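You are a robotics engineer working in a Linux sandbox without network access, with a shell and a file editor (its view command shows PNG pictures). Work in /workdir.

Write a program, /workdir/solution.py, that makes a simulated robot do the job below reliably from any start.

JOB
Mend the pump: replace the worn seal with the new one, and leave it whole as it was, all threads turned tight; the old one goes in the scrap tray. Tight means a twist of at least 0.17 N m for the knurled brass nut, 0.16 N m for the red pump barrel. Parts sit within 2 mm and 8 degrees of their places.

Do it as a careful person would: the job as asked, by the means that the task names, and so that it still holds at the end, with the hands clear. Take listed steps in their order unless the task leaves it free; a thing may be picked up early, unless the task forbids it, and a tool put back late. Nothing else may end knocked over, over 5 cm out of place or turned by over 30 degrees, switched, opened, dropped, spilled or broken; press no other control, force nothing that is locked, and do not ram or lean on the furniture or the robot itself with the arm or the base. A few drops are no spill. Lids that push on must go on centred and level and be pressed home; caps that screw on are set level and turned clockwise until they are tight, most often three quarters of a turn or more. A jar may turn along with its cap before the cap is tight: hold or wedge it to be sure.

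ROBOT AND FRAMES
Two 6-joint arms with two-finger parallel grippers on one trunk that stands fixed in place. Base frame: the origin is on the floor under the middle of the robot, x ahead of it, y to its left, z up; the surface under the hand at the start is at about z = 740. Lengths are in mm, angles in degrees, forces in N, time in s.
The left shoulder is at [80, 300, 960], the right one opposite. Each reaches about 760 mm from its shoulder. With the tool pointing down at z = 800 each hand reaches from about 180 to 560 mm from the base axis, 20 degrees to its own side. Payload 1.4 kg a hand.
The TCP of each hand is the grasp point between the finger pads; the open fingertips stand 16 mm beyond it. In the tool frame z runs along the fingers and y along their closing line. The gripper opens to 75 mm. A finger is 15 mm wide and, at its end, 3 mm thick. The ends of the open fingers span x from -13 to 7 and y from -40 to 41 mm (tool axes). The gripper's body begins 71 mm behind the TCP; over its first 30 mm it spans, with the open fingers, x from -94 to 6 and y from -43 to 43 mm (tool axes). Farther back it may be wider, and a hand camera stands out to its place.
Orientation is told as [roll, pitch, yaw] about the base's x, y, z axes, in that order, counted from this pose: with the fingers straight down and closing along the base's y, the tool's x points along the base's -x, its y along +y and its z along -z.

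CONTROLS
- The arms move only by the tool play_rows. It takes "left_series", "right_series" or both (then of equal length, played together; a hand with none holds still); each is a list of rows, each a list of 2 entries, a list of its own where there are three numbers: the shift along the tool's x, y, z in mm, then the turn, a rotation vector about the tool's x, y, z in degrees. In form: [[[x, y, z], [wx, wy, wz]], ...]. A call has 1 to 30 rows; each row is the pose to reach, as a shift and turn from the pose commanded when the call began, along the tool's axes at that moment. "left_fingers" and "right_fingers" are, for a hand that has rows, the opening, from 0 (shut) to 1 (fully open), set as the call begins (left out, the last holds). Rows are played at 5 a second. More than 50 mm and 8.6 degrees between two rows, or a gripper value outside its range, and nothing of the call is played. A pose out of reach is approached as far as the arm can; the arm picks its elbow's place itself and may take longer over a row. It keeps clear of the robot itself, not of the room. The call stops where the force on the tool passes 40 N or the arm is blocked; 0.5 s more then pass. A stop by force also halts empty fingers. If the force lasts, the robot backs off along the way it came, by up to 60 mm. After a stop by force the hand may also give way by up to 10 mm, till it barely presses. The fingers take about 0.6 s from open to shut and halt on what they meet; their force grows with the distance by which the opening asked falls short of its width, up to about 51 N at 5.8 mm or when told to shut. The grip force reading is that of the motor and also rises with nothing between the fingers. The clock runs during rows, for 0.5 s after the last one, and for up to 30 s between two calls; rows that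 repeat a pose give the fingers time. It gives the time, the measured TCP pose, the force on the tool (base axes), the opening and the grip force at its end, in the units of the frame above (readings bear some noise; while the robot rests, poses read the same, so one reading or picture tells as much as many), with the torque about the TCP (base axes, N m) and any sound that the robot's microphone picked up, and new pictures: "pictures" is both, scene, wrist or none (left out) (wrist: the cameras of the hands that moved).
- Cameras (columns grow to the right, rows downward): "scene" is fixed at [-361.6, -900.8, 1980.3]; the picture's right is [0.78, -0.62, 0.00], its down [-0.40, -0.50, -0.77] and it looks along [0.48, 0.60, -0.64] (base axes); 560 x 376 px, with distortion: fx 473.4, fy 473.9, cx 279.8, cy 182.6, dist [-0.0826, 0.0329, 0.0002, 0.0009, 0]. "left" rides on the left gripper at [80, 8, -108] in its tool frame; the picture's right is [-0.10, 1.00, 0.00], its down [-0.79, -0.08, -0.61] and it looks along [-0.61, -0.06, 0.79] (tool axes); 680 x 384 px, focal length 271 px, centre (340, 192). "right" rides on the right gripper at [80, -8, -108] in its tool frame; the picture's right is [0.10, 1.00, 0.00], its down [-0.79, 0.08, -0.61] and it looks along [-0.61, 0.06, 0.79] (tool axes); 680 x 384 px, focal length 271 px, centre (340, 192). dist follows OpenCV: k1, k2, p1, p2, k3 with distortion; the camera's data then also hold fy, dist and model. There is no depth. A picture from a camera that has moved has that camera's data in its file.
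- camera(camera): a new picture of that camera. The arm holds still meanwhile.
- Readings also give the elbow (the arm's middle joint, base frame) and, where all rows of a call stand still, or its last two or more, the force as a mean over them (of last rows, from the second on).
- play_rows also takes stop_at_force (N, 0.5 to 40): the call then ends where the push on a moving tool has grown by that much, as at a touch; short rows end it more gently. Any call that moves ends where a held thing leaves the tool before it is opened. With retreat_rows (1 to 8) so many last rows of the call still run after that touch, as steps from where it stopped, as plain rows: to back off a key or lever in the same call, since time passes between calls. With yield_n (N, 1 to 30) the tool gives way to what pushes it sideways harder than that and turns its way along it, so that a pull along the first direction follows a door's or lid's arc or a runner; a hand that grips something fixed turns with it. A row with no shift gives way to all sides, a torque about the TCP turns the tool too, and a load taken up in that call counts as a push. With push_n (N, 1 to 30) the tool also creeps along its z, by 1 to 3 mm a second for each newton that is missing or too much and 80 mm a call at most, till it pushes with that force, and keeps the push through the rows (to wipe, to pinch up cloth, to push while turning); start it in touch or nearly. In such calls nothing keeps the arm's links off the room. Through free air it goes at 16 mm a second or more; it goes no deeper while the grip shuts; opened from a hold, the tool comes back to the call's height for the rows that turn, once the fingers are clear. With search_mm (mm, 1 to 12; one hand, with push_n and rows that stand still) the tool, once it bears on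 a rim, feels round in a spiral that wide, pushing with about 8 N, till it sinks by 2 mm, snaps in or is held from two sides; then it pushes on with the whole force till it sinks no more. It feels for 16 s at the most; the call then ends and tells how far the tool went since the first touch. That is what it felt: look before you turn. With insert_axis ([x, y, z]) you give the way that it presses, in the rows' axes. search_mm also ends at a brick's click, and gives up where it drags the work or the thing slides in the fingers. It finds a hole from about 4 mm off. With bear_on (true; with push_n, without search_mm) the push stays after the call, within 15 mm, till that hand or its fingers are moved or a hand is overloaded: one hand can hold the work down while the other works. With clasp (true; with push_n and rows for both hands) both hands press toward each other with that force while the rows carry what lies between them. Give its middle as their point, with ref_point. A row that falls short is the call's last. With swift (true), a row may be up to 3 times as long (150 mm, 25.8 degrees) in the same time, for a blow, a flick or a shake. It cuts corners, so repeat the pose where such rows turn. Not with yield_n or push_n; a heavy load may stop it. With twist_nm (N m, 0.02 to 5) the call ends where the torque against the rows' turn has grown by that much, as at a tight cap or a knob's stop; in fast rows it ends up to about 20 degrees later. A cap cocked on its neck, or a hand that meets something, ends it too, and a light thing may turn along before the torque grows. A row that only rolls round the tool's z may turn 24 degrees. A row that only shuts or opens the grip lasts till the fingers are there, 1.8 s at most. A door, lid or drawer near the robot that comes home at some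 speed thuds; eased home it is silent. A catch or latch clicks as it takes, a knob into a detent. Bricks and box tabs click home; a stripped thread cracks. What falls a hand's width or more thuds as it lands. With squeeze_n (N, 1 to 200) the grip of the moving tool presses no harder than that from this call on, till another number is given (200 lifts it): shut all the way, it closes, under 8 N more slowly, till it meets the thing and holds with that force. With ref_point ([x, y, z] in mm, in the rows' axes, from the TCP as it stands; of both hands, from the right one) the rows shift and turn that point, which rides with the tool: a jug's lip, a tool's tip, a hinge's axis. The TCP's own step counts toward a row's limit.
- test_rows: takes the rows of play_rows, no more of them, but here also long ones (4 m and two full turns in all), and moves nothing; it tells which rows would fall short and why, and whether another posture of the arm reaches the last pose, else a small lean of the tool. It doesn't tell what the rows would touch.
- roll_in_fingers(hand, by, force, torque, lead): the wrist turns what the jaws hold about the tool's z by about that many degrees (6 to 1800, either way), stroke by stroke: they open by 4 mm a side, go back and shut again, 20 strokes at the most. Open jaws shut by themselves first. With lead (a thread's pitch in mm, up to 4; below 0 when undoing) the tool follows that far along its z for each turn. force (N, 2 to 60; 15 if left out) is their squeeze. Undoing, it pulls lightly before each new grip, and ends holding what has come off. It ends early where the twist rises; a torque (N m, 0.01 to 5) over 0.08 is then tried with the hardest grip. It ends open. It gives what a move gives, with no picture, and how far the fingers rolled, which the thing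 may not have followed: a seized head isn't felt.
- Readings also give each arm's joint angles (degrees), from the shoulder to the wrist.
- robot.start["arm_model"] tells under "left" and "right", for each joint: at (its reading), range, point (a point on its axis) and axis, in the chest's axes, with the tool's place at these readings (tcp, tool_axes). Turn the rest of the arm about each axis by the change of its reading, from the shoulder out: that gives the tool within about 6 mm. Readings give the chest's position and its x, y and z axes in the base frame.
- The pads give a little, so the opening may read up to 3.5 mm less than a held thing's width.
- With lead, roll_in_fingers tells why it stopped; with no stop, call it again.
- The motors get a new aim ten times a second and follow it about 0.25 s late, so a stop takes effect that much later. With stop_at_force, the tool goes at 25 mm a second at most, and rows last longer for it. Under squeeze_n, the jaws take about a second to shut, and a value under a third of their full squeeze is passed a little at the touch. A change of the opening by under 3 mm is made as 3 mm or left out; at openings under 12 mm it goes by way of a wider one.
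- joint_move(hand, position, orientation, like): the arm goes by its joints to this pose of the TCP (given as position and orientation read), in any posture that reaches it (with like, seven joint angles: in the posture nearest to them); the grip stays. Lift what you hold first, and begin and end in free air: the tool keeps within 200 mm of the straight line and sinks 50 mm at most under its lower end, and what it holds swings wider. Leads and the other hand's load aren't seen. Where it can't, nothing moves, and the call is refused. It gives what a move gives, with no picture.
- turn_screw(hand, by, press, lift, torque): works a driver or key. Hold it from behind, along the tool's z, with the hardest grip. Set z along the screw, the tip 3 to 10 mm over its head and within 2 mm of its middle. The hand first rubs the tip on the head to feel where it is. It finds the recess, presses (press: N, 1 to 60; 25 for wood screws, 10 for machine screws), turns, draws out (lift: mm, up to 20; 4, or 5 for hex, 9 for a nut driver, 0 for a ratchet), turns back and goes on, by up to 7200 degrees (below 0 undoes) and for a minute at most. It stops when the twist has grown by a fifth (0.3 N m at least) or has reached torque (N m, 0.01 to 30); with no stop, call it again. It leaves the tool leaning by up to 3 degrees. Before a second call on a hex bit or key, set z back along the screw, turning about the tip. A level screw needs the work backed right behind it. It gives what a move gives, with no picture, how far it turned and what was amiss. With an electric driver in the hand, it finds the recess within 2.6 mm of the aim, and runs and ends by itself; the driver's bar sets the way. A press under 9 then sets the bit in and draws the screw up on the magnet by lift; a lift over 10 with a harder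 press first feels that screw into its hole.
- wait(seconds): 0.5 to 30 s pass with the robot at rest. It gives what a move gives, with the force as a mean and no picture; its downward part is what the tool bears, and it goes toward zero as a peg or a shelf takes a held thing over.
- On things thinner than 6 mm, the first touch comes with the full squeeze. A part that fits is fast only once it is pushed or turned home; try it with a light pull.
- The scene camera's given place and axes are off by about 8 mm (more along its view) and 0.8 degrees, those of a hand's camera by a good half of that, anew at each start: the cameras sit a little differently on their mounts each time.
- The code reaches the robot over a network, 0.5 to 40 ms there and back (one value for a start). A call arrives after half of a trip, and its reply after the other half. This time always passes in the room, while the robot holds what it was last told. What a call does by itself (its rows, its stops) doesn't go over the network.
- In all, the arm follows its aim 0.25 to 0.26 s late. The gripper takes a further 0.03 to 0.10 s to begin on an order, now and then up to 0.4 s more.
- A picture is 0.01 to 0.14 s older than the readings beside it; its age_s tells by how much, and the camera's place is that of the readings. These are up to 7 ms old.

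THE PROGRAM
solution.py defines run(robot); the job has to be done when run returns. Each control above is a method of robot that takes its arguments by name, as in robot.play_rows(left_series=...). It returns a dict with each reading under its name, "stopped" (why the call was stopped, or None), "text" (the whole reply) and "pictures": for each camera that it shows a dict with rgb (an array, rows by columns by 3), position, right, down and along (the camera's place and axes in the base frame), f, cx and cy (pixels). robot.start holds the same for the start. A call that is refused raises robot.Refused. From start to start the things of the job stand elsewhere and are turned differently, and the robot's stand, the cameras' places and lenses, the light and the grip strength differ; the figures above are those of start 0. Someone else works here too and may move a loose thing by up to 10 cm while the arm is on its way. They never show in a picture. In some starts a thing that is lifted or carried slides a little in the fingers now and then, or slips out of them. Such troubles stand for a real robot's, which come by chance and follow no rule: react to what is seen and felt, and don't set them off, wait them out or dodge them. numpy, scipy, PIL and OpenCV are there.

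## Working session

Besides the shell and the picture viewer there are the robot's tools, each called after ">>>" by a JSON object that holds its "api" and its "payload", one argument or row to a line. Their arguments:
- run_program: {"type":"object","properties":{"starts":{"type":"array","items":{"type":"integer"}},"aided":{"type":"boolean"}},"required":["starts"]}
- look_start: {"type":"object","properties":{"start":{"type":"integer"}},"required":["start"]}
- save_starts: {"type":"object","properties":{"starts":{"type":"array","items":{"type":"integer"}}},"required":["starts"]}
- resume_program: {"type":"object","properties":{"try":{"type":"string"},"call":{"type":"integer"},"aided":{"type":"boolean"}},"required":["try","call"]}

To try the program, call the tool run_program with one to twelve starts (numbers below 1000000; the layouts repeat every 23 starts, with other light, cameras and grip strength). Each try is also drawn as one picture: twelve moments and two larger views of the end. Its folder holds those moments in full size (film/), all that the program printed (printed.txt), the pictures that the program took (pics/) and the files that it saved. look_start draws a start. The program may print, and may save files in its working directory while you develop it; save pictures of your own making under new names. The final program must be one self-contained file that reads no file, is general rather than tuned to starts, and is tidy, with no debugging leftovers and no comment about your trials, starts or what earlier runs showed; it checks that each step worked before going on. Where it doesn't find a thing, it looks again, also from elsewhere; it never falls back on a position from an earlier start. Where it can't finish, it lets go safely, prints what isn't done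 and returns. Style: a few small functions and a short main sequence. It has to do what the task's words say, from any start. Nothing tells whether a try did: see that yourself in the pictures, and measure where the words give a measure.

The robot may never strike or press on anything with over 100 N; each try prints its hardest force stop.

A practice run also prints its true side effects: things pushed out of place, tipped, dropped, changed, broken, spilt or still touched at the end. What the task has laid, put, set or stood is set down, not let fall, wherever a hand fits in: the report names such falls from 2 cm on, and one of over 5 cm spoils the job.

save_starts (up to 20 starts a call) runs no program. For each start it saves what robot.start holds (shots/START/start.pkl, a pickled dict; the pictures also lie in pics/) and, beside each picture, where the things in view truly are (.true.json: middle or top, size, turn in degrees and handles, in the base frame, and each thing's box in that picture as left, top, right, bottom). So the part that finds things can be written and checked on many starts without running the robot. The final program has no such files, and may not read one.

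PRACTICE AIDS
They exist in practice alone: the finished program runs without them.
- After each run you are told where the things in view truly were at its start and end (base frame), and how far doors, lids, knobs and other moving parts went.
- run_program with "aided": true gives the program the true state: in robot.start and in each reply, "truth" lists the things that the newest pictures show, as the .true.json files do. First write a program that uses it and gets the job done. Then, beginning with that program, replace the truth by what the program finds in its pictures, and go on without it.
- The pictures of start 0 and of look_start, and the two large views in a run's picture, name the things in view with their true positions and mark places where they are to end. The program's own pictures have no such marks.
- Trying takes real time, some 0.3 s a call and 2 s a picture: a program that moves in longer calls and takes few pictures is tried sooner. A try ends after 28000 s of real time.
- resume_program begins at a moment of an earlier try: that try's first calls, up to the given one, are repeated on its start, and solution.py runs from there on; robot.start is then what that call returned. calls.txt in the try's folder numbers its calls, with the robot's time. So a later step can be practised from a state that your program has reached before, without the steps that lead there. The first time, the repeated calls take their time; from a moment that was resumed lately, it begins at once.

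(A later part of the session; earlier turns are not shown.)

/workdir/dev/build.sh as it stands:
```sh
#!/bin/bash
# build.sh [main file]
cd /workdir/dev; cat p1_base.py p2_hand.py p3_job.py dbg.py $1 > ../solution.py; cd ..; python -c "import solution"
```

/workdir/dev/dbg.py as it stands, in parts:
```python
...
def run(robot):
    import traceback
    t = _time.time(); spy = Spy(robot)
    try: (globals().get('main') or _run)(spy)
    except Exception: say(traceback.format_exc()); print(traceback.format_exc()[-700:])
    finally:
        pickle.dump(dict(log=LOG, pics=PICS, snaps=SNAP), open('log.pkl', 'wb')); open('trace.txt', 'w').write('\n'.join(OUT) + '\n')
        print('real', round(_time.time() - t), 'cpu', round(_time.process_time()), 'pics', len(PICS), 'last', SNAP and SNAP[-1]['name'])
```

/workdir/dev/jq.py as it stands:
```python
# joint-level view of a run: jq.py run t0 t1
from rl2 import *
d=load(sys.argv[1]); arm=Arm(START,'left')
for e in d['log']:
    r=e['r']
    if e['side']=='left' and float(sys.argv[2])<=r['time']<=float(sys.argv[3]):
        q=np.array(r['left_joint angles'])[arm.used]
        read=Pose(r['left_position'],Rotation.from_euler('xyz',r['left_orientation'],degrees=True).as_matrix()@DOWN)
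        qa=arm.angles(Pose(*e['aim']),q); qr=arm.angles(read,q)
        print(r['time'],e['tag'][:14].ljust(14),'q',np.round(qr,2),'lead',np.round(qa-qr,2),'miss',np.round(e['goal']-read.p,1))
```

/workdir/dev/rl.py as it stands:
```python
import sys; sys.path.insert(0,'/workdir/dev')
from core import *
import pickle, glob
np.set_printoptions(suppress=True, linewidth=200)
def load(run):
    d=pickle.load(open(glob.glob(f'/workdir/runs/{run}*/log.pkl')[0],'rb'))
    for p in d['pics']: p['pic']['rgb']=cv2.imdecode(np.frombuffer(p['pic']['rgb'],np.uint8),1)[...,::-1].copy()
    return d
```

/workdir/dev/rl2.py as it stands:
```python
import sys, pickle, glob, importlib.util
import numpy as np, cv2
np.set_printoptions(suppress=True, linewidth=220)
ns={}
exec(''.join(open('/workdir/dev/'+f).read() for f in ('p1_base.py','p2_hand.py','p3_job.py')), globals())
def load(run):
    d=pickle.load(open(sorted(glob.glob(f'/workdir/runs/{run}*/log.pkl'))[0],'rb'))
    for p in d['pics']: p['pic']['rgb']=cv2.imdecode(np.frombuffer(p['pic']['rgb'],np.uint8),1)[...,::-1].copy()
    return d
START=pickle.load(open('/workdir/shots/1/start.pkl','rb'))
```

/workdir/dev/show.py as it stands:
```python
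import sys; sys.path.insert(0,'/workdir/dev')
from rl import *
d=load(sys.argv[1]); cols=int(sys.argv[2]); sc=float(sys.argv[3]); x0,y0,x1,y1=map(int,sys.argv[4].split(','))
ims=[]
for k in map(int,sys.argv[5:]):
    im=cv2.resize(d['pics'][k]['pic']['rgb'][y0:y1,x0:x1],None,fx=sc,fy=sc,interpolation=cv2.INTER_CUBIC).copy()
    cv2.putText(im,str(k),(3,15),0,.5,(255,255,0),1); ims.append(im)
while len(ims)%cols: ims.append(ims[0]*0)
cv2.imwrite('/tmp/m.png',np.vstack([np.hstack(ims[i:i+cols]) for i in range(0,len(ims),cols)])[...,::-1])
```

View /workdir/runs/014_start1/film.png

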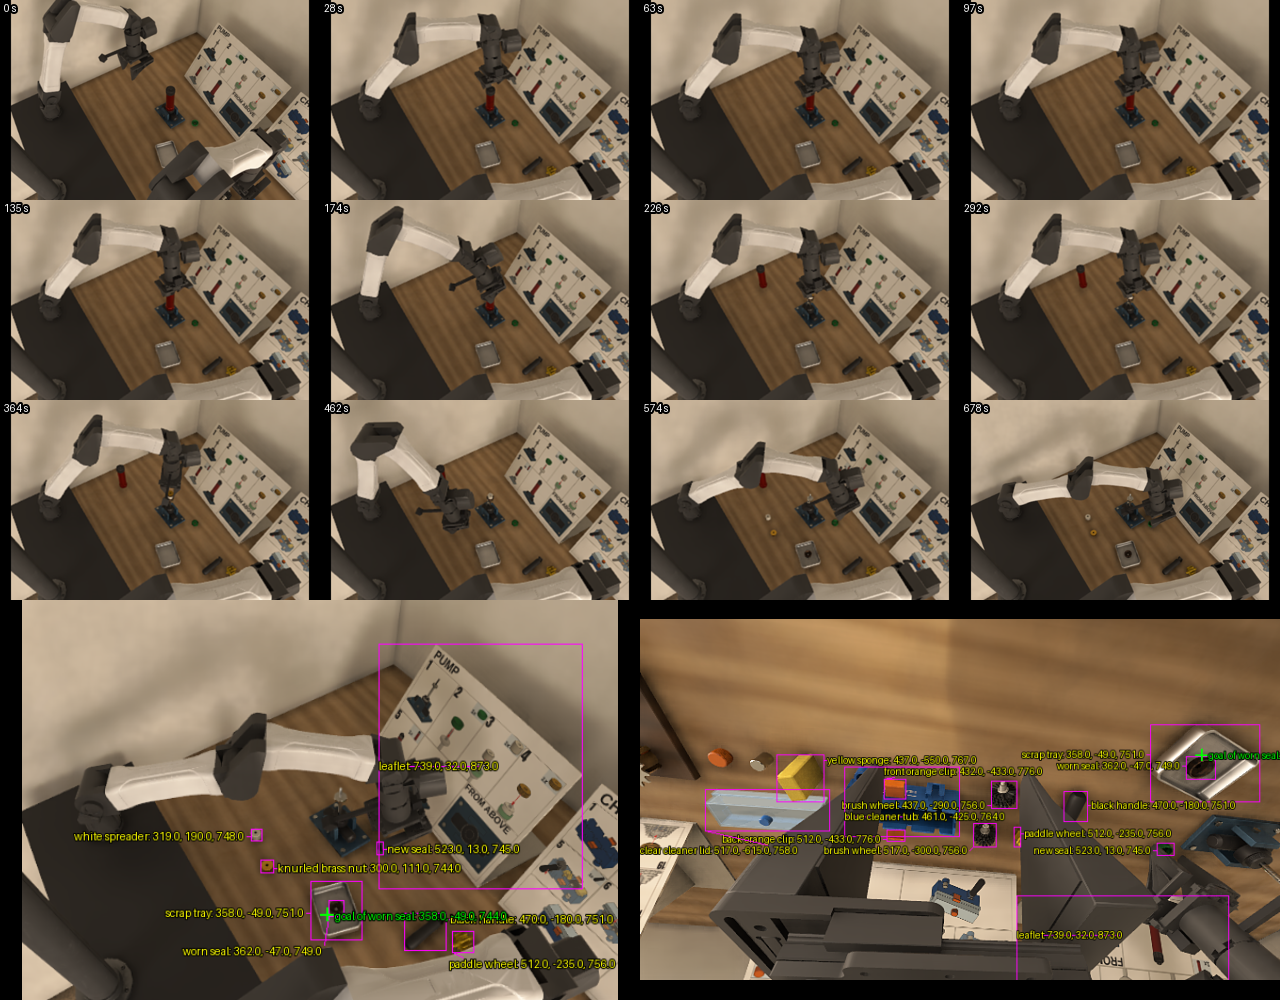

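```bash
cd /workdir && sed -n '112,152p;272,361p' runs/014_start1/trace.txt | grep -v "search \|  error" | cut -c1-200
```

```text
 158.2 l grip<seize<unscrew       p=[479.2 110.  893.1] o=[ -0.  -15.1 -99.9] miss=[ 0.2 -0.3  0.9] F=[-4.1, 0.6, -0.5] Tz=-0.01 w=33.9 g=57.9
 164.8 l go<swing<unscrew         p=[474.3 100.6 894.1] o=[ -0.3 -14.4  50. ] miss=[2.1 2.7 0.1] F=[-9.6, 4.9, -3.1] Tz=-0.13 w=33.9 g=58.2 part=[476.4 102.3  54.5]
 165.7 l go<unscrew<take_off      p=[474.4 100.6 908. ] o=[ -0.1 -14.3  50. ] miss=[2.  2.7 0.2] F=[-10.2, 6.5, -4.2] Tz=-0.05 w=33.9 g=58.2 part=[476.1 102.4  68.3]
 166.9 l go<take_off              p=[474.9 100.5 895.7] o=[ -0.2 -14.5  50. ] miss=[ 1.5  2.8 -1.5] F=[1.4, -1.2, 2.0] Tz=-0.03 w=33.9 g=57.6 part=[476.9 102.4  56.1]
 167.8 l release<take_off         p=[474.8 100.5 894.7] o=[ -0.2 -14.5  50. ] miss=[ 1.6  2.8 -0.5] F=[1.7, -0.9, 1.2] Tz=-0.06 w=58.1 g=0.1
 169.0 l go<travel<travel         p=[474.3 101.5 953.7] o=[ -0.5 -14.6  50.1] miss=[ 2.1  1.8 -1.7] F=[-12.8, 5.7, -6.3] Tz=-0.05 w=58.1 g=0.0
 172.3 l go<travel<travel         p=[473.4 108.9 938.8] o=[ -0.  -29.3 -24.7] miss=[ 0.4 -0.5  5.2] F=[6.2, -3.3, 2.3] Tz=0.05 w=58.1 g=0.0
       pic 16 locate<reach_for<take_off
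         fit anchor 0.85 d [ 0.99 -1.19 -0.87] [ 0.04 -0.24  0.3 ]
 174.2 l go<reach_for<take_off    p=[472.6 108.7 875.5] o=[ -0.  -30.2 -25. ] miss=[ 1.3 -0.3 -1.5] F=[0.6, 0.5, 2.3] Tz=-0.05 w=58.1 g=0.1
       pic 17 locate<seize<take_off
         fit anchor 0.77 d [ 0.4  -2.12 -1.5 ] [-0.16 -0.38  0.06]
 175.3 l settle<seize<take_off    p=[472.5 109.8 868.7] o=[ -0.1 -29.  -25.2] miss=[ 1.3 -1.4  3.2] F=[-2.3, 2.0, 1.5] Tz=0.0 w=58.1 g=0.1
 176.7 l settle<seize<take_off    p=[473.9 108.9 869.9] o=[ -0.1 -29.5 -25.1] miss=[-0.1 -0.5  2. ] F=[1.4, 0.1, -1.4] Tz=-0.02 w=58.1 g=0.1
 177.4 l settle<seize<take_off    p=[473.8 108.7 870. ] o=[ -0.1 -29.5 -25.1] miss=[ 0.  -0.3  1.9] F=[0.5, 1.0, -1.6] Tz=-0.01 w=58.1 g=0.1
 178.4 l grip<seize<take_off      p=[473.3 107.9 869.8] o=[ -0.3 -29.5 -25.2] miss=[0.5 0.5 2.1] F=[1.2, 0.4, -0.5] Tz=-0.05 w=33.9 g=58.3
==== SNAP draw_off barrel 178.4
 181.7 l go<draw_off<take_off     p=[471.1 109.3 967.9] o=[ -0.3 -28.6 -25.4] miss=[ 2.8 -0.9  9.4] F=[1.0, 0.7, -4.9] Tz=0.01 w=33.9 g=57.7 part=[474.1 107.5 150.5]
 182.5 l go<travel<travel         p=[471.1 109.3 967.8] o=[ -0.3 -28.6 -25.4] miss=[ 2.8 -0.9  9.5] F=[0.8, 0.8, -3.8] Tz=-0.01 w=33.9 g=57.4 part=[474.1 107.5 150.4]
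 187.0 l go<travel<travel         p=[390.7 370.7 840.1] o=[  0.3 -29.2  11.8] miss=[ 4.  -1.8  2.2] F=[0.6, 0.2, 2.6] Tz=0.0 w=33.9 g=57.6 part=[394.8 371.9  22.7]
 189.2 l go<set_down<park         p=[390.2 370.8 813.4] o=[  0.3 -29.1  11.8] miss=[ 4.5 -1.9 -2.1] F=[-1.1, -1.7, 6.8] Tz=0.02 w=33.9 g=58.2 part=[394.2 371.9  -4. ]
 189.9 l relax<set_down<park      p=[390.3 370.1 814.1] o=[  0.4 -29.1  11.7] miss=[-0.1  0.7 -0.7] F=[1.6, -0.1, -0.6] Tz=-0.05 w=33.9 g=58.1 part=[394.3 371.3  -3.3]
 190.9 l release<set_down<park    p=[390.1 370.6 814. ] o=[  0.4 -29.1  11.8] miss=[ 0.1  0.2 -0.6] F=[1.2, 0.0, 0.7] Tz=-0.01 w=53.8 g=0.1
 192.8 l go<set_down<park         p=[394.4 369.5 885. ] o=[  0.2 -29.7  11.6] miss=[ 0.3 -0.6  2.3] F=[0.1, 0.6, -3.5] Tz=-0.02 w=53.8 g=0.0
==== SNAP take_off nut 192.8
 193.8 l go<travel<travel         p=[394.4 369.3 912.7] o=[  0.2 -29.7  11.6] miss=[ 0.3 -0.4  2.1] F=[-0.4, 0.7, -3.1] Tz=-0.02 w=53.8 g=0.0
 196.5 l go<travel<travel         p=[296.2 291.6 970.6] o=[-0.1 -7.8 -9.7] miss=[ 1.  -1.1  0.1] F=[-1.0, 0.8, -3.9] Tz=0.07 w=74.9 g=0.1
       pic 18 outlooks<survey<free_place
         fit anchor 0.89 d [ 0.68 -1.78 -6.99] [ 0.31  1.76 -0.61]
 198.5 l go<travel<travel         p=[296.2 291.6 970.6] o=[-0.1 -7.8 -9.7] miss=[ 1.  -1.1  0.1] F=[0.3, 0.9, -2.3] Tz=0.05 w=74.9 g=0.1
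 201.0 l go<travel<travel         p=[325.3 131.6 989.9] o=[ -0.3 -14.6 -24.8] miss=[ 1.4 -0.1  0.6] F=[-3.7, 2.7, -2.4] Tz=-0.11 w=74.9 g=0.0
       pic 19 outlooks<survey<free_place
         fit anchor 0.89 d [-0.29  2.68 -2.8 ] [ 0.61  1.37 -0.31]
       pic 34 locate<seize<unscrew
         fit anchor 0.87 d [0.37 0.19 0.06] [-0.01 -0.05  0.21]
 428.8 l settle<seize<unscrew     p=[479.5 109.3 892.5] o=[  -0.   -15.  -100.1] miss=[-0.1  0.4 -1.5] F=[-1.0, 0.2, 0.7] Tz=-0.01 w=47.6 g=0.0
 429.7 l grip<seize<unscrew       p=[479.3 110.  891.1] o=[  -0.4  -14.9 -100. ] miss=[ 0.1 -0.3 -0.1] F=[-0.4, -0.1, 1.3] Tz=-0.01 w=22.2 g=58.0
 436.4 l go<swing<unscrew         p=[475.8 102.6 891.3] o=[ -0.1 -14.8  50.1] miss=[0.6 0.7 0.1] F=[-13.1, 8.7, -3.5] Tz=-0.09 w=22.2 g=57.7 part=[478.1 105.4 139.7]
 437.3 l go<unscrew<take_off      p=[475.3 103.2 892.6] o=[  1.2 -14.6  50. ] miss=[ 1.1  0.1 12.8] F=[-9.0, 5.7, -8.7] Tz=-0.1 w=22.2 g=58.2 part=[477.4 106.1 141. ]
 438.3 l go<unscrew<take_off      p=[476.2 102.5 891.7] o=[  0.1 -14.8  50.2] miss=[ 0.2  0.8 -0.3] F=[8.5, -3.8, 5.9] Tz=0.01 w=22.2 g=58.2 part=[478.5 105.3 140.1]
 439.2 l release<unscrew<take_off p=[476.3 102.8 889.8] o=[  0.1 -14.8  50.2] miss=[0.1 0.5 1.6] F=[4.4, -2.2, 1.6] Tz=-0.04 w=46.0 g=0.0
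 446.0 l go<swing<unscrew         p=[480.8 110.4 893.7] o=[  0.3 -15.  -99.8] miss=[-1.4 -0.7 -2.3] F=[7.7, -3.1, 1.3] Tz=0.11 w=46.0 g=0.1
       pic 35 locate<seize<unscrew
         fit anchor 0.86 d [ 0.15 -0.02 -0.06] [-0.11 -0.03  0.02]
 446.9 l settle<seize<unscrew     p=[479.4 109.  893.1] o=[ -0.1 -14.8 -99.9] miss=[ 0.   0.7 -1.7] F=[-3.1, 0.6, 0.3] Tz=0.03 w=46.0 g=0.0
 448.3 l grip<seize<unscrew       p=[479.3 109.6 890.9] o=[ -0.4 -14.7 -99.8] miss=[0.1 0.1 0.6] F=[3.6, -1.1, 3.2] Tz=-0.03 w=23.8 g=58.0
 454.9 l go<swing<unscrew         p=[475.2 102.3 891.5] o=[  0.6 -15.2  46.8] miss=[1.2 1.  0.3] F=[-8.5, 6.6, -2.3] Tz=-0.63 w=23.8 g=58.2 part=[477.6 105.1 139.9]
 455.8 l go<unscrew<take_off      p=[475.8 102.1 899.6] o=[  0.8 -15.   49.1] miss=[0.6 1.2 6.2] F=[-7.5, 4.1, -2.4] Tz=-0.1 w=23.8 g=58.0 part=[478.1 105.  148. ]
==== SNAP draw_off nut 455.8
 456.6 l go<draw_off<take_off     p=[475.5 101.8 905. ] o=[  0.7 -15.   48.9] miss=[0.9 1.5 6.6] F=[0.7, -0.3, -1.8] Tz=0.02 w=23.8 g=57.6 part=[477.8 104.7 153.4]
 457.3 l go<travel<travel         p=[475.2 101.9 907.8] o=[  0.9 -15.   48.9] miss=[1.2 1.4 7.2] F=[-0.4, -0.2, -2.6] Tz=-0.02 w=23.8 g=57.9 part=[477.5 104.8 156.2]
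 462.5 l go<travel<travel         p=[296.4 111.4 781. ] o=[  0.1 -14.8 -38.6] miss=[0.7 0.9 1. ] F=[1.4, 0.4, 3.1] Tz=0.01 w=23.8 g=57.9 part=[299.2 109.1  29.4]
 464.7 l go<set_down<park         p=[296.2 112.5 757.9] o=[  0.2 -14.7 -38.7] miss=[ 0.9 -0.2 -6.9] F=[-2.2, 1.9, 9.9] Tz=0.06 w=23.8 g=57.4 part=[299.  110.3   6.3]
 465.6 l relax<set_down<park      p=[296.8 112.2 758.7] o=[  0.3 -14.8 -38.8] miss=[-0.6  0.3 -0.8] F=[-0.9, 1.2, 2.1] Tz=0.0 w=23.8 g=58.1 part=[299.6 110.    7.1]
 466.5 l release<set_down<park    p=[298.6 114.9 759.2] o=[  1.1 -14.7 -38.8] miss=[-2.4 -2.4 -1.3] F=[-0.5, 0.3, 2.1] Tz=0.05 w=35.9 g=0.0
 468.3 l go<set_down<park         p=[298.5 114.9 819.4] o=[  0.6 -14.9 -38.4] miss=[-1.4 -2.6  2.1] F=[0.1, -0.4, -3.0] Tz=0.0 w=35.9 g=0.0
==== SNAP take_off spreader 468.3
 469.6 l go<travel<travel         p=[299.  116.3 913. ] o=[  0.5 -14.8 -38.4] miss=[-1.9 -4.   2. ] F=[-1.0, -0.2, -4.0] Tz=0.06 w=35.9 g=0.0
 473.2 l go<travel<travel         p=[297.  290.3 968.9] o=[ 0.2 -7.9 -9.9] miss=[0.2 0.2 1.8] F=[3.7, -1.0, -0.3] Tz=-0.04 w=74.9 g=0.0
       pic 36 outlooks<survey<free_place
         fit anchor 0.86 d [ 4.88 -0.8  -7.28] [-0.02  1.06  0.06]
 475.4 l go<travel<travel         p=[297.  290.1 969. ] o=[  0.1  -8.  -10. ] miss=[0.2 0.4 1.7] F=[1.3, -1.3, -2.5] Tz=0.04 w=74.9 g=0.0
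 477.9 l go<travel<travel         p=[326.1 130.6 989.8] o=[ -0.2 -14.9 -25.1] miss=[0.5 0.9 0.8] F=[-2.8, 3.4, -2.2] Tz=-0.1 w=74.9 g=0.0
       pic 37 outlooks<survey<free_place
         fit anchor 0.84 d [ 1.58  0.51 -2.68] [ 0.22  0.89 -0.23]
 480.0 l go<travel<travel         p=[326.  130.6 989.8] o=[ -0.2 -14.9 -25.1] miss=[0.6 0.9 0.8] F=[-2.5, 4.0, -2.3] Tz=-0.04 w=74.9 g=0.1
 482.8 l go<travel<travel         p=[476.6 108.2 909.7] o=[  0.4 -15.2 -24.8] miss=[-1.1 -0.5 -1.7] F=[3.0, -0.5, 2.3] Tz=0.07 w=44.9 g=0.1
       pic 38 locate<reach_for<take_off
         fit anchor 0.84 d [ 0.42  0.02 -1.19] [0.04 0.52 0.22]
 483.8 l go<reach_for<take_off    p=[475.6 108.4 887.8] o=[  0.3 -15.4 -24.8] miss=[-0.2 -0.8 -2.2] F=[0.7, -1.3, 1.6] Tz=0.04 w=44.9 g=0.0
       pic 39 locate<seize<take_off
         fit anchor 0.85 d [-0.15 -0.23  0.02] [-0.    0.07 -0.05]
 484.9 l settle<seize<take_off    p=[474.9 107.7 880. ] o=[  0.3 -14.8 -24.9] miss=[ 0.6 -0.1  3.6] F=[4.9, -2.3, 2.3] Tz=0.06 w=44.9 g=0.0
 486.2 l settle<seize<take_off    p=[476.  108.2 880. ] o=[  0.3 -15.  -24.8] miss=[-0.5 -0.6  3.6] F=[2.4, -0.5, -0.9] Tz=0.03 w=44.9 g=0.0
 487.0 l settle<seize<take_off    p=[475.4 106.9 881.7] o=[  0.3 -15.1 -25. ] miss=[0.1 0.7 1.9] F=[9.4, -4.2, 0.3] Tz=-0.02 w=44.9 g=0.0
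 487.7 l settle<seize<take_off    p=[476.1 108.2 884.1] o=[  0.3 -15.4 -24.8] miss=[-0.6 -0.6 -0.5] F=[5.3, -2.3, -1.3] Tz=0.01 w=44.9 g=0.0
 489.5 l grip<seize<take_off      p=[475.  107.9 886.3] o=[  0.2 -15.4 -24.8] miss=[ 0.5 -0.3 -2.7] F=[0.4, -0.4, 0.5] Tz=-0.03 w=19.5 g=27.8
==== SNAP draw_off spreader 489.5
 491.2 l go<draw_off<take_off     p=[476.5 108.  926.3] o=[  0.1 -15.1 -24.7] miss=[-1.  -0.4 -0.7] F=[-2.7, 1.4, -2.2] Tz=-0.04 w=19.5 g=28.5 part=[479.8 106.5 160.7]
 492.0 l go<travel<travel         p=[476.6 108.  926.4] o=[  0.1 -15.2 -24.7] miss=[-1.1 -0.4 -0.8] F=[-1.7, 0.8, -2.0] Tz=0.0 w=19.5 g=28.3 part=[480.  106.5 160.8]
 495.7 l go<travel<travel         p=[316.7 192.  789.9] o=[  0.1 -15.3 -22.7] miss=[-0.1 -0.6  0.7] F=[-1.3, -1.1, 3.8] Tz=0.02 w=19.5 g=27.7 part=[320.2 190.6  24.3]
 497.9 l go<set_down<park         p=[316.4 192.6 766.2] o=[  0.1 -15.2 -22.6] miss=[ 0.2 -1.2 -6.6] F=[-1.7, 0.2, 10.0] Tz=0.02 w=19.5 g=27.9 part=[319.9 191.2   0.6]
 498.8 l relax<set_down<park      p=[316.6 192.7 766.6] o=[  0.1 -15.2 -22.6] miss=[-0.2 -0.1 -0.4] F=[-0.8, -0.9, 3.0] Tz=0.04 w=19.5 g=28.6 part=[320.1 191.3   1. ]
 499.8 l release<set_down<park    p=[316.6 192.7 766.6] o=[  0.1 -15.2 -22.6] miss=[-0.2 -0.1 -0.4] F=[-0.4, -1.2, 1.2] Tz=0.01 w=31.6 g=0.1
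 501.5 l go<set_down<park         p=[316.7 192.  834.6] o=[  0.1 -14.7 -22.9] miss=[-0.1 -0.6  1. ] F=[0.1, 0.8, -3.8] Tz=0.01 w=31.6 g=0.0
==== SNAP take_off worn seal 501.5
 502.9 l go<travel<travel         p=[315.9 192.3 912.9] o=[  0.1 -14.7 -22.9] miss=[ 0.7 -0.9  2.1] F=[-0.4, 0.8, -4.7] Tz=-0.05 w=31.6 g=0.0
 505.8 l go<travel<travel         p=[475.8 108.8 909.7] o=[  0.1 -15.6 -24.7] miss=[-0.3 -1.2 -1.7] F=[-3.2, 2.4, 2.0] Tz=0.01 w=52.6 g=0.1
       pic 40 locate<reach_for<take_off
         fit anchor 0.87 d [-1.06 -2.07 -0.02] [-0.03 -0.02 -0.29]
 507.1 l go<reach_for<take_off    p=[476.3 109.  875.6] o=[  0.1 -15.2 -24.7] miss=[-0.9 -1.4 -2. ] F=[0.4, -0.3, 2.5] Tz=0.07 w=52.6 g=0.0
       pic 41 locate<seize<take_off
         fit anchor 0.86 d [-0.26 -0.5   0.37] [ 0.05  0.15 -0.09]
 507.9 l settle<seize<take_off    p=[475.7 107.7 871.9] o=[  0.1 -15.3 -24.8] miss=[-0.3 -0.1 -0.3] F=[1.0, -0.2, 2.1] Tz=-0.02 w=52.6 g=0.2
 509.7 l grip<seize<take_off      p=[475.4 106.9 869.9] o=[  0.6 -15.2 -25.2] miss=[0.  0.7 1.7] F=[0.6, 0.3, 2.1] Tz=-0.01 w=27.3 g=27.4
==== SNAP draw_off worn seal 509.7
 511.4 l go<draw_off<take_off     p=[475.7 107.5 910.8] o=[  0.6 -14.5 -25.2] miss=[-0.3  0.1  5.8] F=[1.3, 1.1, -3.0] Tz=0.0 w=27.3 g=27.5 part=[479.  106.2 154.2]
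 512.2 l go<travel<travel         p=[475.7 107.5 910.7] o=[  0.6 -14.5 -25.2] miss=[-0.3  0.1  5.9] F=[1.8, 1.1, -1.7] Tz=0.07 w=27.3 g=27.5 part=[479.  106.2 154.1]
 515.5 l go<travel<travel         p=[358.3 -52.8 842.8] o=[ -0.  -15.2 -49.9] miss=[-0.2  0.3 -2.2] F=[-0.1, -0.8, 3.7] Tz=0.09 w=27.3 g=26.3 part=[360.7 -55.6  86.3]
         fit look 0.81 d [ 0.88 -0.2  -0.54] [0.14 0.97 0.  ]
       pic 42 recheck<scrap<take_off hold [ 0.05 -0.2  17.72] [ -0.14 -15.97   0.02] part [361.12 -56.41  85.72] truth ([360.0, -56.0, 831.0], -122.0, 1)
 516.8 l go<travel<travel         p=[358.1 -51.5 911. ] o=[ -0.1 -14.6 -49.9] miss=[-0.  -1.   4.1] F=[-4.0, 3.6, -3.7] Tz=-0.01 w=27.3 g=26.2 part=[360.8 -55.  153.9]
 519.5 l go<travel<travel         p=[361.8 -43.3 787.9] o=[  0.1 -15.2 -49.7] miss=[-1.3 -0.2 -1.9] F=[0.1, -0.8, 2.6] Tz=0.14 w=27.3 g=25.8 part=[364.7 -46.9  30.8]
 521.7 l go<set_down<scrap        p=[361.1 -43.2 764.7] o=[  0.1 -15.2 -49.7] miss=[-0.6 -0.3 -9.7] F=[-1.6, 1.2, 4.8] Tz=0.04 w=27.3 g=26.4 part=[364.  -46.8   7.6]
 522.6 l relax<set_down<scrap     p=[361.4 -43.4 765.9] o=[  0.2 -15.2 -49.7] miss=[-0.3  0.2 -1.2] F=[-0.1, -0.4, 1.0] Tz=0.04 w=27.3 g=26.0 part=[364.3 -47.    8.8]
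 523.6 l release<set_down<scrap   p=[361.5 -43.5 766. ] o=[  0.2 -15.2 -49.7] miss=[-0.4  0.3 -1.3] F=[0.6, -0.5, 0.0] Tz=-0.02 w=39.4 g=0.1
 525.3 l go<set_down<scrap        p=[360.6 -41.6 824.2] o=[  0.1 -14.3 -49.7] miss=[-0.1 -1.9  6.4] F=[1.8, -2.8, -3.9] Tz=0.0 w=39.4 g=0.0
==== SNAP stripped 525.3
```

```bash
cd /workdir/dev && cat > res.py <<'E'
# res.py run snapname|list mainfile  -> builds solution.py that restores the snap as S; prints the call number
import sys, pickle, glob, subprocess
run=sorted(glob.glob(f'/workdir/runs/{sys.argv[1]}*'))[0]
d=pickle.load(open(run+'/log.pkl','rb'))
calls=[l.split() for l in open(run+'/calls.txt')]
calls=[(int(c[0]),float(c[1]),c[3]) for c in calls if c and c[0].isdigit()]
total=d.get('ncalls')
for k,s in enumerate(d['snaps']):
    s['call']=s['calls']+(len(calls)-total if total else 0)
    if sys.argv[2]=='list': print(k,s['name'],s['time'],'call',s['call'],calls[s['call']-1])
if sys.argv[2]!='list':
    s=d['snaps'][int(sys.argv[2])]
    open('/tmp/S.py','w').write('S = '+repr(s)+'\n'+open(sys.argv[3]).read())
    subprocess.run(['./build.sh','/tmp/S.py'])
    print(run.split('/')[-1],s['name'],s['time'],'call',s['call'],calls[s['call']-1])
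E
sed -i "s/pickle.dump(dict(log=LOG, pics=PICS, snaps=SNAP)/pickle.dump(dict(log=LOG, pics=PICS, snaps=SNAP, ncalls=spy.n)/" dbg.py
sed -i 's#from rl import#from rl2 import#' show.py
python res.py 014 list; grep "swing<unscrew" ../runs/014_start1/trace.txt | grep part= | cut -c1-190
```

```text
0 take_off barrel 13.4 call 13 (13, 13.5, 'camera')
1 draw_off barrel 178.4 call 88 (88, 178.4, 'play_rows')
2 take_off nut 192.8 call 95 (95, 192.8, 'play_rows')
3 draw_off nut 455.8 call 205 (205, 455.8, 'play_rows')
4 take_off spreader 468.3 call 212 (212, 468.3, 'play_rows')
5 draw_off spreader 489.5 call 228 (228, 489.5, 'play_rows')
6 take_off worn seal 501.5 call 235 (235, 501.5, 'play_rows')
7 draw_off worn seal 509.7 call 242 (242, 509.7, 'play_rows')
8 stripped 525.3 call 252 (252, 525.3, 'play_rows')
  37.5 l go<swing<unscrew         p=[474.8 100.5 889.1] o=[  0.  -14.6  49.9] miss=[1.7 2.9 1.1] F=[-9.3, 4.7, -0.4] Tz=-0.09 w=34.3 g=57.4 part=[476.7 102.7  49.5]
  55.0 l go<swing<unscrew         p=[474.2 100.3 892.5] o=[ -0.3 -14.6  49.5] miss=[ 2.2  3.1 -1.6] F=[-7.5, 3.7, -1.1] Tz=-0.1 w=34.3 g=57.3 part=[476.5 102.2  52.9]
  72.5 l go<swing<unscrew         p=[475.1 100.8 892.6] o=[ -0.3 -14.8  49.5] miss=[ 1.3  2.5 -1.1] F=[-7.0, 3.5, -2.0] Tz=-0.08 w=34.3 g=58.2 part=[477.5 103.   53. ]
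  89.1 l go<swing<unscrew         p=[474.4 100.5 893.3] o=[ -0.4 -14.8  49.2] miss=[ 2.   2.8 -1.2] F=[-4.8, 2.8, -1.3] Tz=-0.09 w=34.3 g=58.2 part=[477.1 102.6  53.7]
 106.5 l go<swing<unscrew         p=[474.4 100.3 892. ] o=[ -0.1 -14.2  50. ] miss=[2.  3.  0.7] F=[-9.0, 5.2, -2.3] Tz=-0.14 w=33.9 g=57.7 part=[476.  101.9  52.4]
 124.7 l go<swing<unscrew         p=[474.2 100.3 895. ] o=[ -0.4 -14.7  49.5] miss=[ 2.2  3.  -1.7] F=[-6.3, 3.9, -1.8] Tz=-0.14 w=34.3 g=58.6 part=[476.8 102.1  55.4]
 145.0 l go<swing<unscrew         p=[474.5  99.8 893.9] o=[ -0.3 -14.7  49.6] miss=[1.9 3.5 0.1] F=[-8.4, 5.2, -2.7] Tz=-0.11 w=34.3 g=57.7 part=[476.9 101.9  54.3]
 164.8 l go<swing<unscrew         p=[474.3 100.6 894.1] o=[ -0.3 -14.4  50. ] miss=[2.1 2.7 0.1] F=[-9.6, 4.9, -3.1] Tz=-0.13 w=33.9 g=58.2 part=[476.4 102.3  54.5]
 218.5 l go<swing<unscrew         p=[475.4 102.  884.4] o=[ -0.1 -14.5  50.1] miss=[1.  1.4 1.6] F=[-8.4, 4.1, 0.5] Tz=-0.08 w=23.4 g=58.3 part=[477.7 104.7 132.8]
 235.1 l go<swing<unscrew         p=[475.2 101.5 885. ] o=[ -0.2 -14.6  49.9] miss=[1.2 1.8 1.4] F=[-5.0, 3.0, -2.2] Tz=-0.06 w=22.2 g=58.0 part=[477.5 104.2 133.4]
 251.2 l go<swing<unscrew         p=[475.2 101.9 886.4] o=[ -0.1 -14.3  49.8] miss=[1.2 1.5 0.4] F=[-7.8, 3.6, -2.9] Tz=-0.1 w=23.4 g=57.9 part=[477.5 104.5 134.8]
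 266.4 l go<swing<unscrew         p=[476.7 102.7 887.9] o=[ -0.3 -14.8  50. ] miss=[-0.3  0.6 -0.6] F=[5.0, -1.1, 2.7] Tz=-0.1 w=23.8 g=57.9 part=[479.1 105.4 136.3]
 284.1 l go<swing<unscrew         p=[475.9 102.9 886.5] o=[  0.  -14.9  50. ] miss=[0.5 0.4 1.2] F=[-10.7, 6.4, -0.4] Tz=-0.13 w=22.2 g=58.0 part=[478.3 105.7 134.9]
 299.6 l go<swing<unscrew         p=[476.1 102.5 890.4] o=[ -0.5 -14.8  49.9] miss=[ 0.3  0.9 -2.3] F=[-1.0, 1.1, -0.5] Tz=-0.17 w=23.4 g=57.9 part=[478.5 105.2 138.8]
 316.6 l go<swing<unscrew         p=[475.6 102.6 889.1] o=[ -0.2 -14.8  49.8] miss=[ 0.9  0.7 -0.6] F=[-6.4, 4.4, -2.0] Tz=-0.12 w=23.8 g=58.5 part=[477.9 105.3 137.5]
 332.2 l go<swing<unscrew         p=[476.8 102.7 890.1] o=[ -0.2 -15.2  49.7] miss=[-0.4  0.6 -1.2] F=[-2.3, 1.9, 0.2] Tz=-0.11 w=22.2 g=58.2 part=[479.3 105.5 138.5]
 348.4 l go<swing<unscrew         p=[475.3 102.6 889.5] o=[ -0.4 -14.8  49.8] miss=[ 1.1  0.8 -0.1] F=[-7.3, 4.7, -1.1] Tz=-0.1 w=23.4 g=57.3 part=[477.7 105.3 137.9]
 364.4 l go<swing<unscrew         p=[475.6 102.1 890. ] o=[  0.  -14.5  49.9] miss=[ 0.8  1.2 -0.3] F=[3.1, -1.0, 0.5] Tz=-0.09 w=23.8 g=57.8 part=[477.9 104.8 138.4]
 382.9 l go<swing<unscrew         p=[475.1 101.5 889.8] o=[ -0.1 -14.7  49.6] miss=[1.3 1.8 0.3] F=[-5.0, 3.8, -1.4] Tz=-0.15 w=22.2 g=58.0 part=[477.4 104.3 138.2]
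 401.2 l go<swing<unscrew         p=[475.4 102.5 890.9] o=[ -0.4 -14.7  50.1] miss=[ 1.   0.8 -0.3] F=[-7.7, 5.1, -1.7] Tz=-0.14 w=23.4 g=57.2 part=[477.8 105.2 139.3]
 418.3 l go<swing<unscrew         p=[476.5 103.3 892.4] o=[ -0.3 -15.   49.9] miss=[-0.1 -0.  -1.4] F=[-6.9, 3.5, -0.2] Tz=-0.11 w=23.8 g=58.1 part=[478.9 106.1 140.8]
 436.4 l go<swing<unscrew         p=[475.8 102.6 891.3] o=[ -0.1 -14.8  50.1] miss=[0.6 0.7 0.1] F=[-13.1, 8.7, -3.5] Tz=-0.09 w=22.2 g=57.7 part=[478.1 105.4 139.7]
 454.9 l go<swing<unscrew         p=[475.2 102.3 891.5] o=[  0.6 -15.2  46.8] miss=[1.2 1.  0.3] F=[-8.5, 6.6, -2.3] Tz=-0.63 w=23.8 g=58.2 part=[477.6 105.1 139.9]
```

```bash
cd /workdir/dev && python - <<'E'
from rl2 import *
d=load('010')
for e in d['log'][-260:]:
    r=e['r']
    if r['left_width']<26 and r['left_gripper_force']>40: print(r['time'],e.get('tag'),r['left_position'],r['left_orientation'],r['left_torque'],r['left_width'], r['left_force'])
E
grep -c . ../runs/014_start1/trace.txt; grep " ! " ../runs/014_start1/trace.txt | sort | uniq -c | head
```

```text
211.7 grip [478.6, 105.0, 885.0] [1.8, -11.3, -103.6] [-0.03, 0.24, -0.06] 23.4 [9.9, -3.6, 1.8]
212.7 go [478.5, 107.2, 884.7] [1.3, -11.3, -94.7] [0.06, 0.11, -0.28] 23.4 [-5.7, 3.5, -4.3]
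213.9 go [478.0, 107.0, 884.7] [1.2, -11.2, -83.9] [-0.05, 0.13, -0.2] 23.4 [-6.8, 4.0, -4.4]
214.8 go [477.7, 107.0, 885.1] [1.2, -11.2, -73.3] [-0.01, 0.07, -0.14] 23.4 [6.8, -2.5, 0.2]
215.8 go [477.1, 107.1, 885.3] [1.2, -11.2, -63.5] [-0.06, 0.1, -0.14] 23.4 [7.1, -1.8, 0.4]
216.8 go [476.7, 107.4, 885.2] [1.2, -11.7, -53.6] [-0.02, 0.08, -0.11] 23.4 [6.0, -2.0, 0.6]
217.8 go [476.0, 107.0, 885.2] [1.3, -11.7, -43.4] [-0.01, 0.16, -0.08] 23.4 [2.6, -0.8, -2.7]
218.8 go [475.6, 106.9, 885.2] [1.3, -12.0, -33.7] [0.0, 0.07, -0.13] 23.4 [1.2, 0.6, -1.2]
219.9 go [475.3, 106.6, 884.8] [1.3, -12.3, -23.5] [-0.16, -0.02, -0.14] 23.4 [-4.1, 1.7, -2.4]
220.9 go [474.6, 105.8, 885.1] [1.5, -12.6, -13.7] [-0.17, -0.02, -0.1] 23.0 [3.1, 0.2, -0.7]
221.8 go [474.3, 105.4, 884.8] [1.2, -12.7, -3.4] [-0.08, -0.02, -0.1] 23.0 [-4.4, 2.7, -2.8]
222.8 go [473.5, 104.1, 884.8] [1.1, -12.8, 6.4] [-0.04, 0.01, -0.17] 23.0 [-10.6, 6.7, -4.6]
223.9 go [474.0, 104.8, 885.4] [1.0, -12.7, 16.6] [0.05, 0.04, -0.14] 23.0 [1.9, -0.3, -0.3]
224.9 go [473.7, 104.3, 885.1] [0.8, -13.0, 26.5] [-0.01, -0.03, -0.12] 23.0 [-5.7, 1.8, 0.6]
225.9 go [473.4, 103.4, 885.1] [0.8, -12.7, 36.9] [0.0, 0.2, -0.15] 22.2 [-4.9, 3.6, 0.7]
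226.9 go [473.7, 103.1, 885.0] [0.9, -12.8, 46.9] [-0.06, 0.11, -0.13] 22.2 [-12.0, 6.0, -0.5]
236.6 grip [478.8, 104.8, 884.2] [0.4, -11.5, -102.9] [0.04, 0.32, 0.03] 23.4 [4.3, -2.0, 3.9]
242.2 go [475.0, 104.7, 885.0] [0.7, -13.4, 46.5] [0.13, 0.06, -0.1] 23.0 [-2.9, 2.7, 0.3]
242.9 go [474.8, 104.3, 886.0] [1.2, -13.1, 47.2] [-0.03, -0.07, -0.07] 23.0 [1.0, 0.6, -6.0]
243.7 go [474.9, 104.3, 885.4] [1.1, -13.2, 47.1] [0.29, 0.26, 0.01] 23.0 [12.7, -6.7, 4.6]
253.8 grip [478.3, 105.2, 882.1] [0.2, -11.2, -103.0] [-0.16, 0.18, -0.07] 23.8 [1.6, -0.1, 3.1]
259.5 go [473.8, 103.4, 882.5] [1.1, -13.2, 46.5] [-0.22, -0.33, -0.13] 23.8 [-13.7, 6.7, -5.8]
260.3 go [473.1, 103.7, 883.4] [1.8, -12.9, 46.9] [-0.01, -0.27, -0.07] 23.8 [-5.5, 2.0, -8.8]
261.1 go [474.0, 103.2, 882.9] [1.3, -13.1, 47.0] [0.1, 0.14, -0.01] 23.8 [10.4, -4.9, 4.4]
269.8 grip [478.2, 103.9, 884.4] [0.4, -11.3, -103.0] [0.02, 0.27, 0.04] 22.6 [-2.7, 1.9, 0.3]
275.3 go [473.9, 103.0, 884.7] [0.9, -13.4, 46.5] [0.01, 0.0, -0.16] 22.2 [-13.9, 7.5, -4.7]
276.1 go [473.4, 104.2, 885.8] [1.3, -13.2, 47.0] [-0.16, -0.15, -0.12] 22.2 [-11.3, 6.3, -9.8]
276.9 go [474.6, 103.5, 885.3] [1.0, -13.2, 47.1] [0.07, 0.0, -0.03] 22.2 [4.6, -3.0, 2.2]
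288.6 grip [478.8, 106.0, 886.8] [1.1, -11.0, -102.8] [-0.02, 0.26, -0.02] 23.4 [3.3, -2.5, -0.3]
294.1 go [473.9, 103.7, 886.3] [0.8, -13.3, 46.7] [0.05, 0.03, -0.12] 23.4 [-9.1, 3.6, 1.1]
295.0 go [473.8, 103.1, 887.9] [1.2, -12.9, 47.0] [0.07, 0.05, -0.01] 23.4 [8.8, -4.5, 0.4]
295.8 go [473.6, 102.6, 886.8] [1.3, -13.0, 46.9] [0.07, -0.02, -0.02] 23.4 [5.3, -2.5, 5.5]
306.8 grip [478.3, 104.8, 886.9] [1.1, -11.5, -103.3] [-0.1, 0.12, 0.01] 23.8 [-0.2, 0.9, 0.5]
312.4 go [474.1, 103.5, 886.7] [0.9, -13.3, 46.3] [0.1, 0.25, -0.11] 23.8 [-5.7, 3.0, 0.5]
313.2 go [473.7, 103.4, 887.2] [1.2, -13.1, 46.9] [-0.18, -0.35, -0.13] 23.8 [-13.0, 7.7, -7.0]
314.0 go [474.2, 103.2, 886.8] [0.9, -13.3, 47.0] [0.09, 0.27, -0.01] 23.8 [9.4, -4.8, 5.6]
326.3 grip [478.9, 106.4, 887.4] [1.1, -11.2, -103.1] [0.01, -0.02, 0.0] 22.2 [5.9, -3.5, -0.1]
331.9 go [473.5, 103.3, 886.9] [0.5, -13.1, 46.6] [-0.08, -0.02, -0.13] 22.2 [-9.4, 4.9, 0.1]
332.6 go [473.2, 103.4, 887.7] [1.3, -12.8, 46.6] [-0.03, -0.13, -0.1] 22.2 [-8.3, 3.7, -5.5]
333.4 go [473.8, 103.0, 887.0] [0.9, -13.0, 46.7] [0.18, 0.3, -0.02] 22.2 [6.0, -3.7, 4.7]
346.2 grip [478.4, 105.5, 889.0] [1.5, -11.6, -103.2] [0.0, -0.06, 0.03] 23.4 [4.1, -1.8, 0.3]
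351.8 go [473.3, 103.3, 889.2] [0.6, -12.9, 46.7] [-0.18, -0.09, -0.15] 23.4 [-5.2, 3.2, -0.2]
352.5 go [472.7, 103.1, 889.6] [1.0, -12.7, 47.1] [-0.12, -0.17, -0.08] 23.4 [-12.0, 6.2, -5.2]
353.3 go [473.3, 102.5, 889.5] [0.6, -12.9, 47.2] [0.07, 0.27, -0.04] 23.4 [12.5, -6.4, 3.8]
362.8 grip [478.4, 104.5, 886.5] [0.3, -11.7, -103.1] [-0.04, 0.19, -0.03] 23.8 [2.2, 0.6, 3.0]
368.3 go [474.2, 103.8, 887.2] [0.6, -13.3, 47.0] [0.14, 0.26, -0.16] 23.8 [-7.4, 3.8, -2.5]
369.3 go [474.7, 104.2, 888.4] [1.1, -12.9, 47.0] [-0.01, -0.11, -0.02] 23.8 [3.4, -2.3, -4.7]
370.1 go [474.8, 104.1, 887.4] [0.8, -13.1, 47.1] [0.09, 0.2, 0.02] 23.8 [7.5, -2.9, 4.4]
379.3 grip [478.2, 104.0, 886.9] [0.5, -11.7, -102.9] [-0.02, 0.26, -0.04] 22.6 [-6.3, 3.3, -0.4]
384.9 go [474.3, 104.2, 887.8] [0.7, -13.2, 46.6] [0.1, 0.29, -0.11] 22.2 [-6.1, 3.9, -2.8]
385.6 go [474.3, 104.0, 888.6] [1.1, -12.9, 46.9] [-0.14, -0.1, -0.11] 22.2 [-1.5, 1.4, -5.7]
386.4 go [474.7, 104.0, 888.2] [0.8, -13.0, 47.0] [0.16, 0.34, -0.06] 22.2 [10.7, -6.1, 4.1]
398.3 grip [478.5, 105.0, 886.3] [0.5, -11.1, -103.4] [-0.04, 0.07, 0.02] 23.8 [3.2, -1.6, -0.3]
403.9 go [473.9, 103.4, 886.0] [1.3, -13.2, 46.8] [-0.29, -0.26, -0.11] 23.4 [-10.8, 6.0, 0.3]
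404.6 go [473.3, 104.0, 886.8] [1.7, -12.9, 46.8] [-0.2, -0.25, -0.08] 23.4 [-11.4, 6.3, -4.9]
405.5 go [474.1, 103.6, 886.4] [1.3, -13.1, 46.9] [0.24, 0.26, 0.01] 23.4 [12.3, -7.0, 3.1]
416.9 grip [478.8, 105.6, 889.0] [0.9, -11.1, -103.1] [0.0, 0.07, -0.02] 23.8 [5.9, -3.1, -0.1]
422.4 go [474.1, 103.4, 888.9] [1.0, -13.5, 46.3] [0.12, 0.2, -0.11] 23.8 [-4.4, 2.3, -0.1]
423.2 go [474.0, 103.4, 889.8] [1.6, -13.2, 46.6] [-0.17, -0.21, -0.09] 23.4 [-0.6, 1.0, -2.0]
423.9 go [474.3, 103.3, 889.1] [0.9, -13.5, 46.8] [0.05, 0.28, -0.02] 23.4 [10.0, -5.1, 3.9]
435.6 grip [478.5, 104.6, 887.7] [1.0, -10.9, -103.2] [0.04, 0.26, -0.02] 22.2 [8.2, -2.8, 0.9]
441.1 go [473.2, 102.3, 887.6] [1.1, -13.6, 46.3] [0.07, 0.26, -0.14] 22.2 [-7.9, 5.5, -0.6]
442.0 go [473.2, 103.4, 888.0] [1.7, -13.3, 46.8] [-0.25, -0.37, -0.08] 22.2 [-13.7, 7.5, -4.8]
442.8 go [474.4, 103.5, 887.5] [1.4, -13.3, 46.9] [0.02, -0.06, 0.01] 22.2 [6.8, -4.3, 3.2]
453.7 grip [479.1, 105.6, 888.9] [1.0, -11.0, -103.0] [0.07, 0.25, 0.03] 23.8 [8.1, -3.6, 0.5]
459.2 go [474.2, 103.2, 888.9] [1.3, -13.6, 46.7] [0.1, 0.16, -0.13] 23.4 [-7.7, 5.2, 0.3]
460.0 go [473.9, 104.1, 889.5] [1.5, -13.4, 46.7] [0.04, -0.07, -0.1] 23.4 [-3.5, 1.9, -4.0]
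460.8 go [474.7, 103.8, 888.6] [1.3, -13.5, 46.8] [0.0, 0.08, -0.01] 23.4 [7.5, -4.0, 3.6]
469.9 grip [478.1, 103.4, 890.9] [0.6, -11.3, -103.2] [-0.01, -0.08, 0.03] 23.8 [0.9, 0.0, 1.9]
475.4 go [474.3, 97.9, 893.7] [-0.3, -12.7, 47.0] [-0.11, -0.03, -0.11] 23.8 [-4.9, 2.7, -1.8]
476.2 go [474.3, 98.2, 903.6] [-0.2, -12.6, 47.1] [-0.1, -0.02, -0.04] 23.8 [-4.1, 1.5, -1.4]
477.0 go [474.1, 98.8, 917.9] [-0.1, -12.5, 47.0] [-0.02, -0.04, 0.05] 23.8 [-4.7, 0.5, -2.6]
479.8 go [472.4, 102.5, 912.9] [0.9, -11.4, -28.1] [0.06, 0.02, 0.09] 23.8 [1.8, -0.2, 0.6]
555
```

```bash
cd /workdir/dev && python jq.py 014 543 556; python jq.py 014 483 490; python show.py 014 2 3 240,130,440,300 46 47
```

```text
543.3 go<travel<trav q [32.49 68.93 32.95 58.1  94.96 12.29] lead [-0.28  0.62 -0.2  -0.77  0.71  0.35] miss [ 1.   1.3 -2.1]
544.5 go<pick        q [32.05 69.81 41.1  48.64 94.9  12.12] lead [-0.29  0.7   0.77 -0.47  0.31 -0.4 ] miss [-1.   1.7 -3.2]
545.7 go<pick        q [32.07 70.89 42.82 46.13 94.84 12.16] lead [-0.12  0.6   0.93 -0.81  0.42 -0.25] miss [-0.3  0.9 -2.8]
546.7 settle<pick    q [32.08 71.43 42.78 45.64 94.84 12.17] lead [-0.19  0.82  0.51 -0.75  0.21 -0.13] miss [-0.6  1.2 -2.3]
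547.4 settle<pick    q [32.08 71.82 41.98 46.25 94.84 12.28] lead [-0.26  0.66  1.05 -1.03  0.11 -0.17] miss [-0.6  1.3 -2.2]
548.2 settle<pick    q [32.08 71.61 42.4  45.94 94.86 12.27] lead [-0.34  1.1   0.11 -0.3   0.04 -0.08] miss [-0.6  1.2 -2.3]
548.9 settle<pick    q [32.07 72.19 41.26 46.81 94.86 12.2 ] lead [-0.41  0.76  1.19 -0.84  0.02  0.03] miss [-0.6  1.1 -2. ]
549.7 settle<pick    q [32.07 72.02 41.54 46.6  94.88 12.19] lead [-0.48  1.13  0.31 -0.23 -0.01  0.02] miss [-0.7  1.1 -2.3]
550.4 settle<pick    q [32.06 72.18 41.22 46.86 94.85 12.19] lead [-0.52  1.21  0.48 -0.12  0.02  0.02] miss [-0.7  1.  -2.2]
553.0 grip<pick      q [31.85 72.58 40.4  47.49 94.9  12.19] lead [-0.31  0.81  1.3  -0.75 -0.03  0.01] miss [-1.8 -0.9 -2.1]
555.0 release<pick   q [31.92 72.5  40.32 47.54 94.92 12.16] lead [-0.39  0.88  1.38 -0.81 -0.04  0.04] miss [-1.8 -0.1 -3.2]
483.8 go<reach_for<t q [25.   40.63 70.38 54.68 89.93 -2.23] lead [-0.3   1.08  0.   -0.06 -0.76 -0.21] miss [-0.2 -0.8 -2.2]
484.9 settle<seize<t q [25.15 41.59 70.49 54.31 89.97 -2.19] lead [ 0.01  0.67 -0.1  -0.07 -0.42 -0.15] miss [ 0.6 -0.1  3.6]
486.2 settle<seize<t q [25.03 41.58 70.52 54.09 89.96 -2.2 ] lead [ 0.04 -0.91 -0.09  0.26 -0.2  -0.06] miss [-0.5 -0.6  3.6]
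487.0 settle<seize<t q [25.21 41.41 70.43 54.25 89.95 -2.22] lead [ 0.03 -1.21  0.05  0.31 -0.09 -0.01] miss [0.1 0.7 1.9]
487.7 settle<seize<t q [25.02 41.02 70.56 54.21 89.94 -2.21] lead [-0.02 -1.08 -0.1   0.49 -0.04 -0.02] miss [-0.6 -0.6 -0.5]
489.5 grip<seize<tak q [25.08 40.72 70.55 54.52 89.85 -2.15] lead [-0.07 -0.78 -0.1   0.18  0.05 -0.07] miss [ 0.5 -0.3 -2.7]
```

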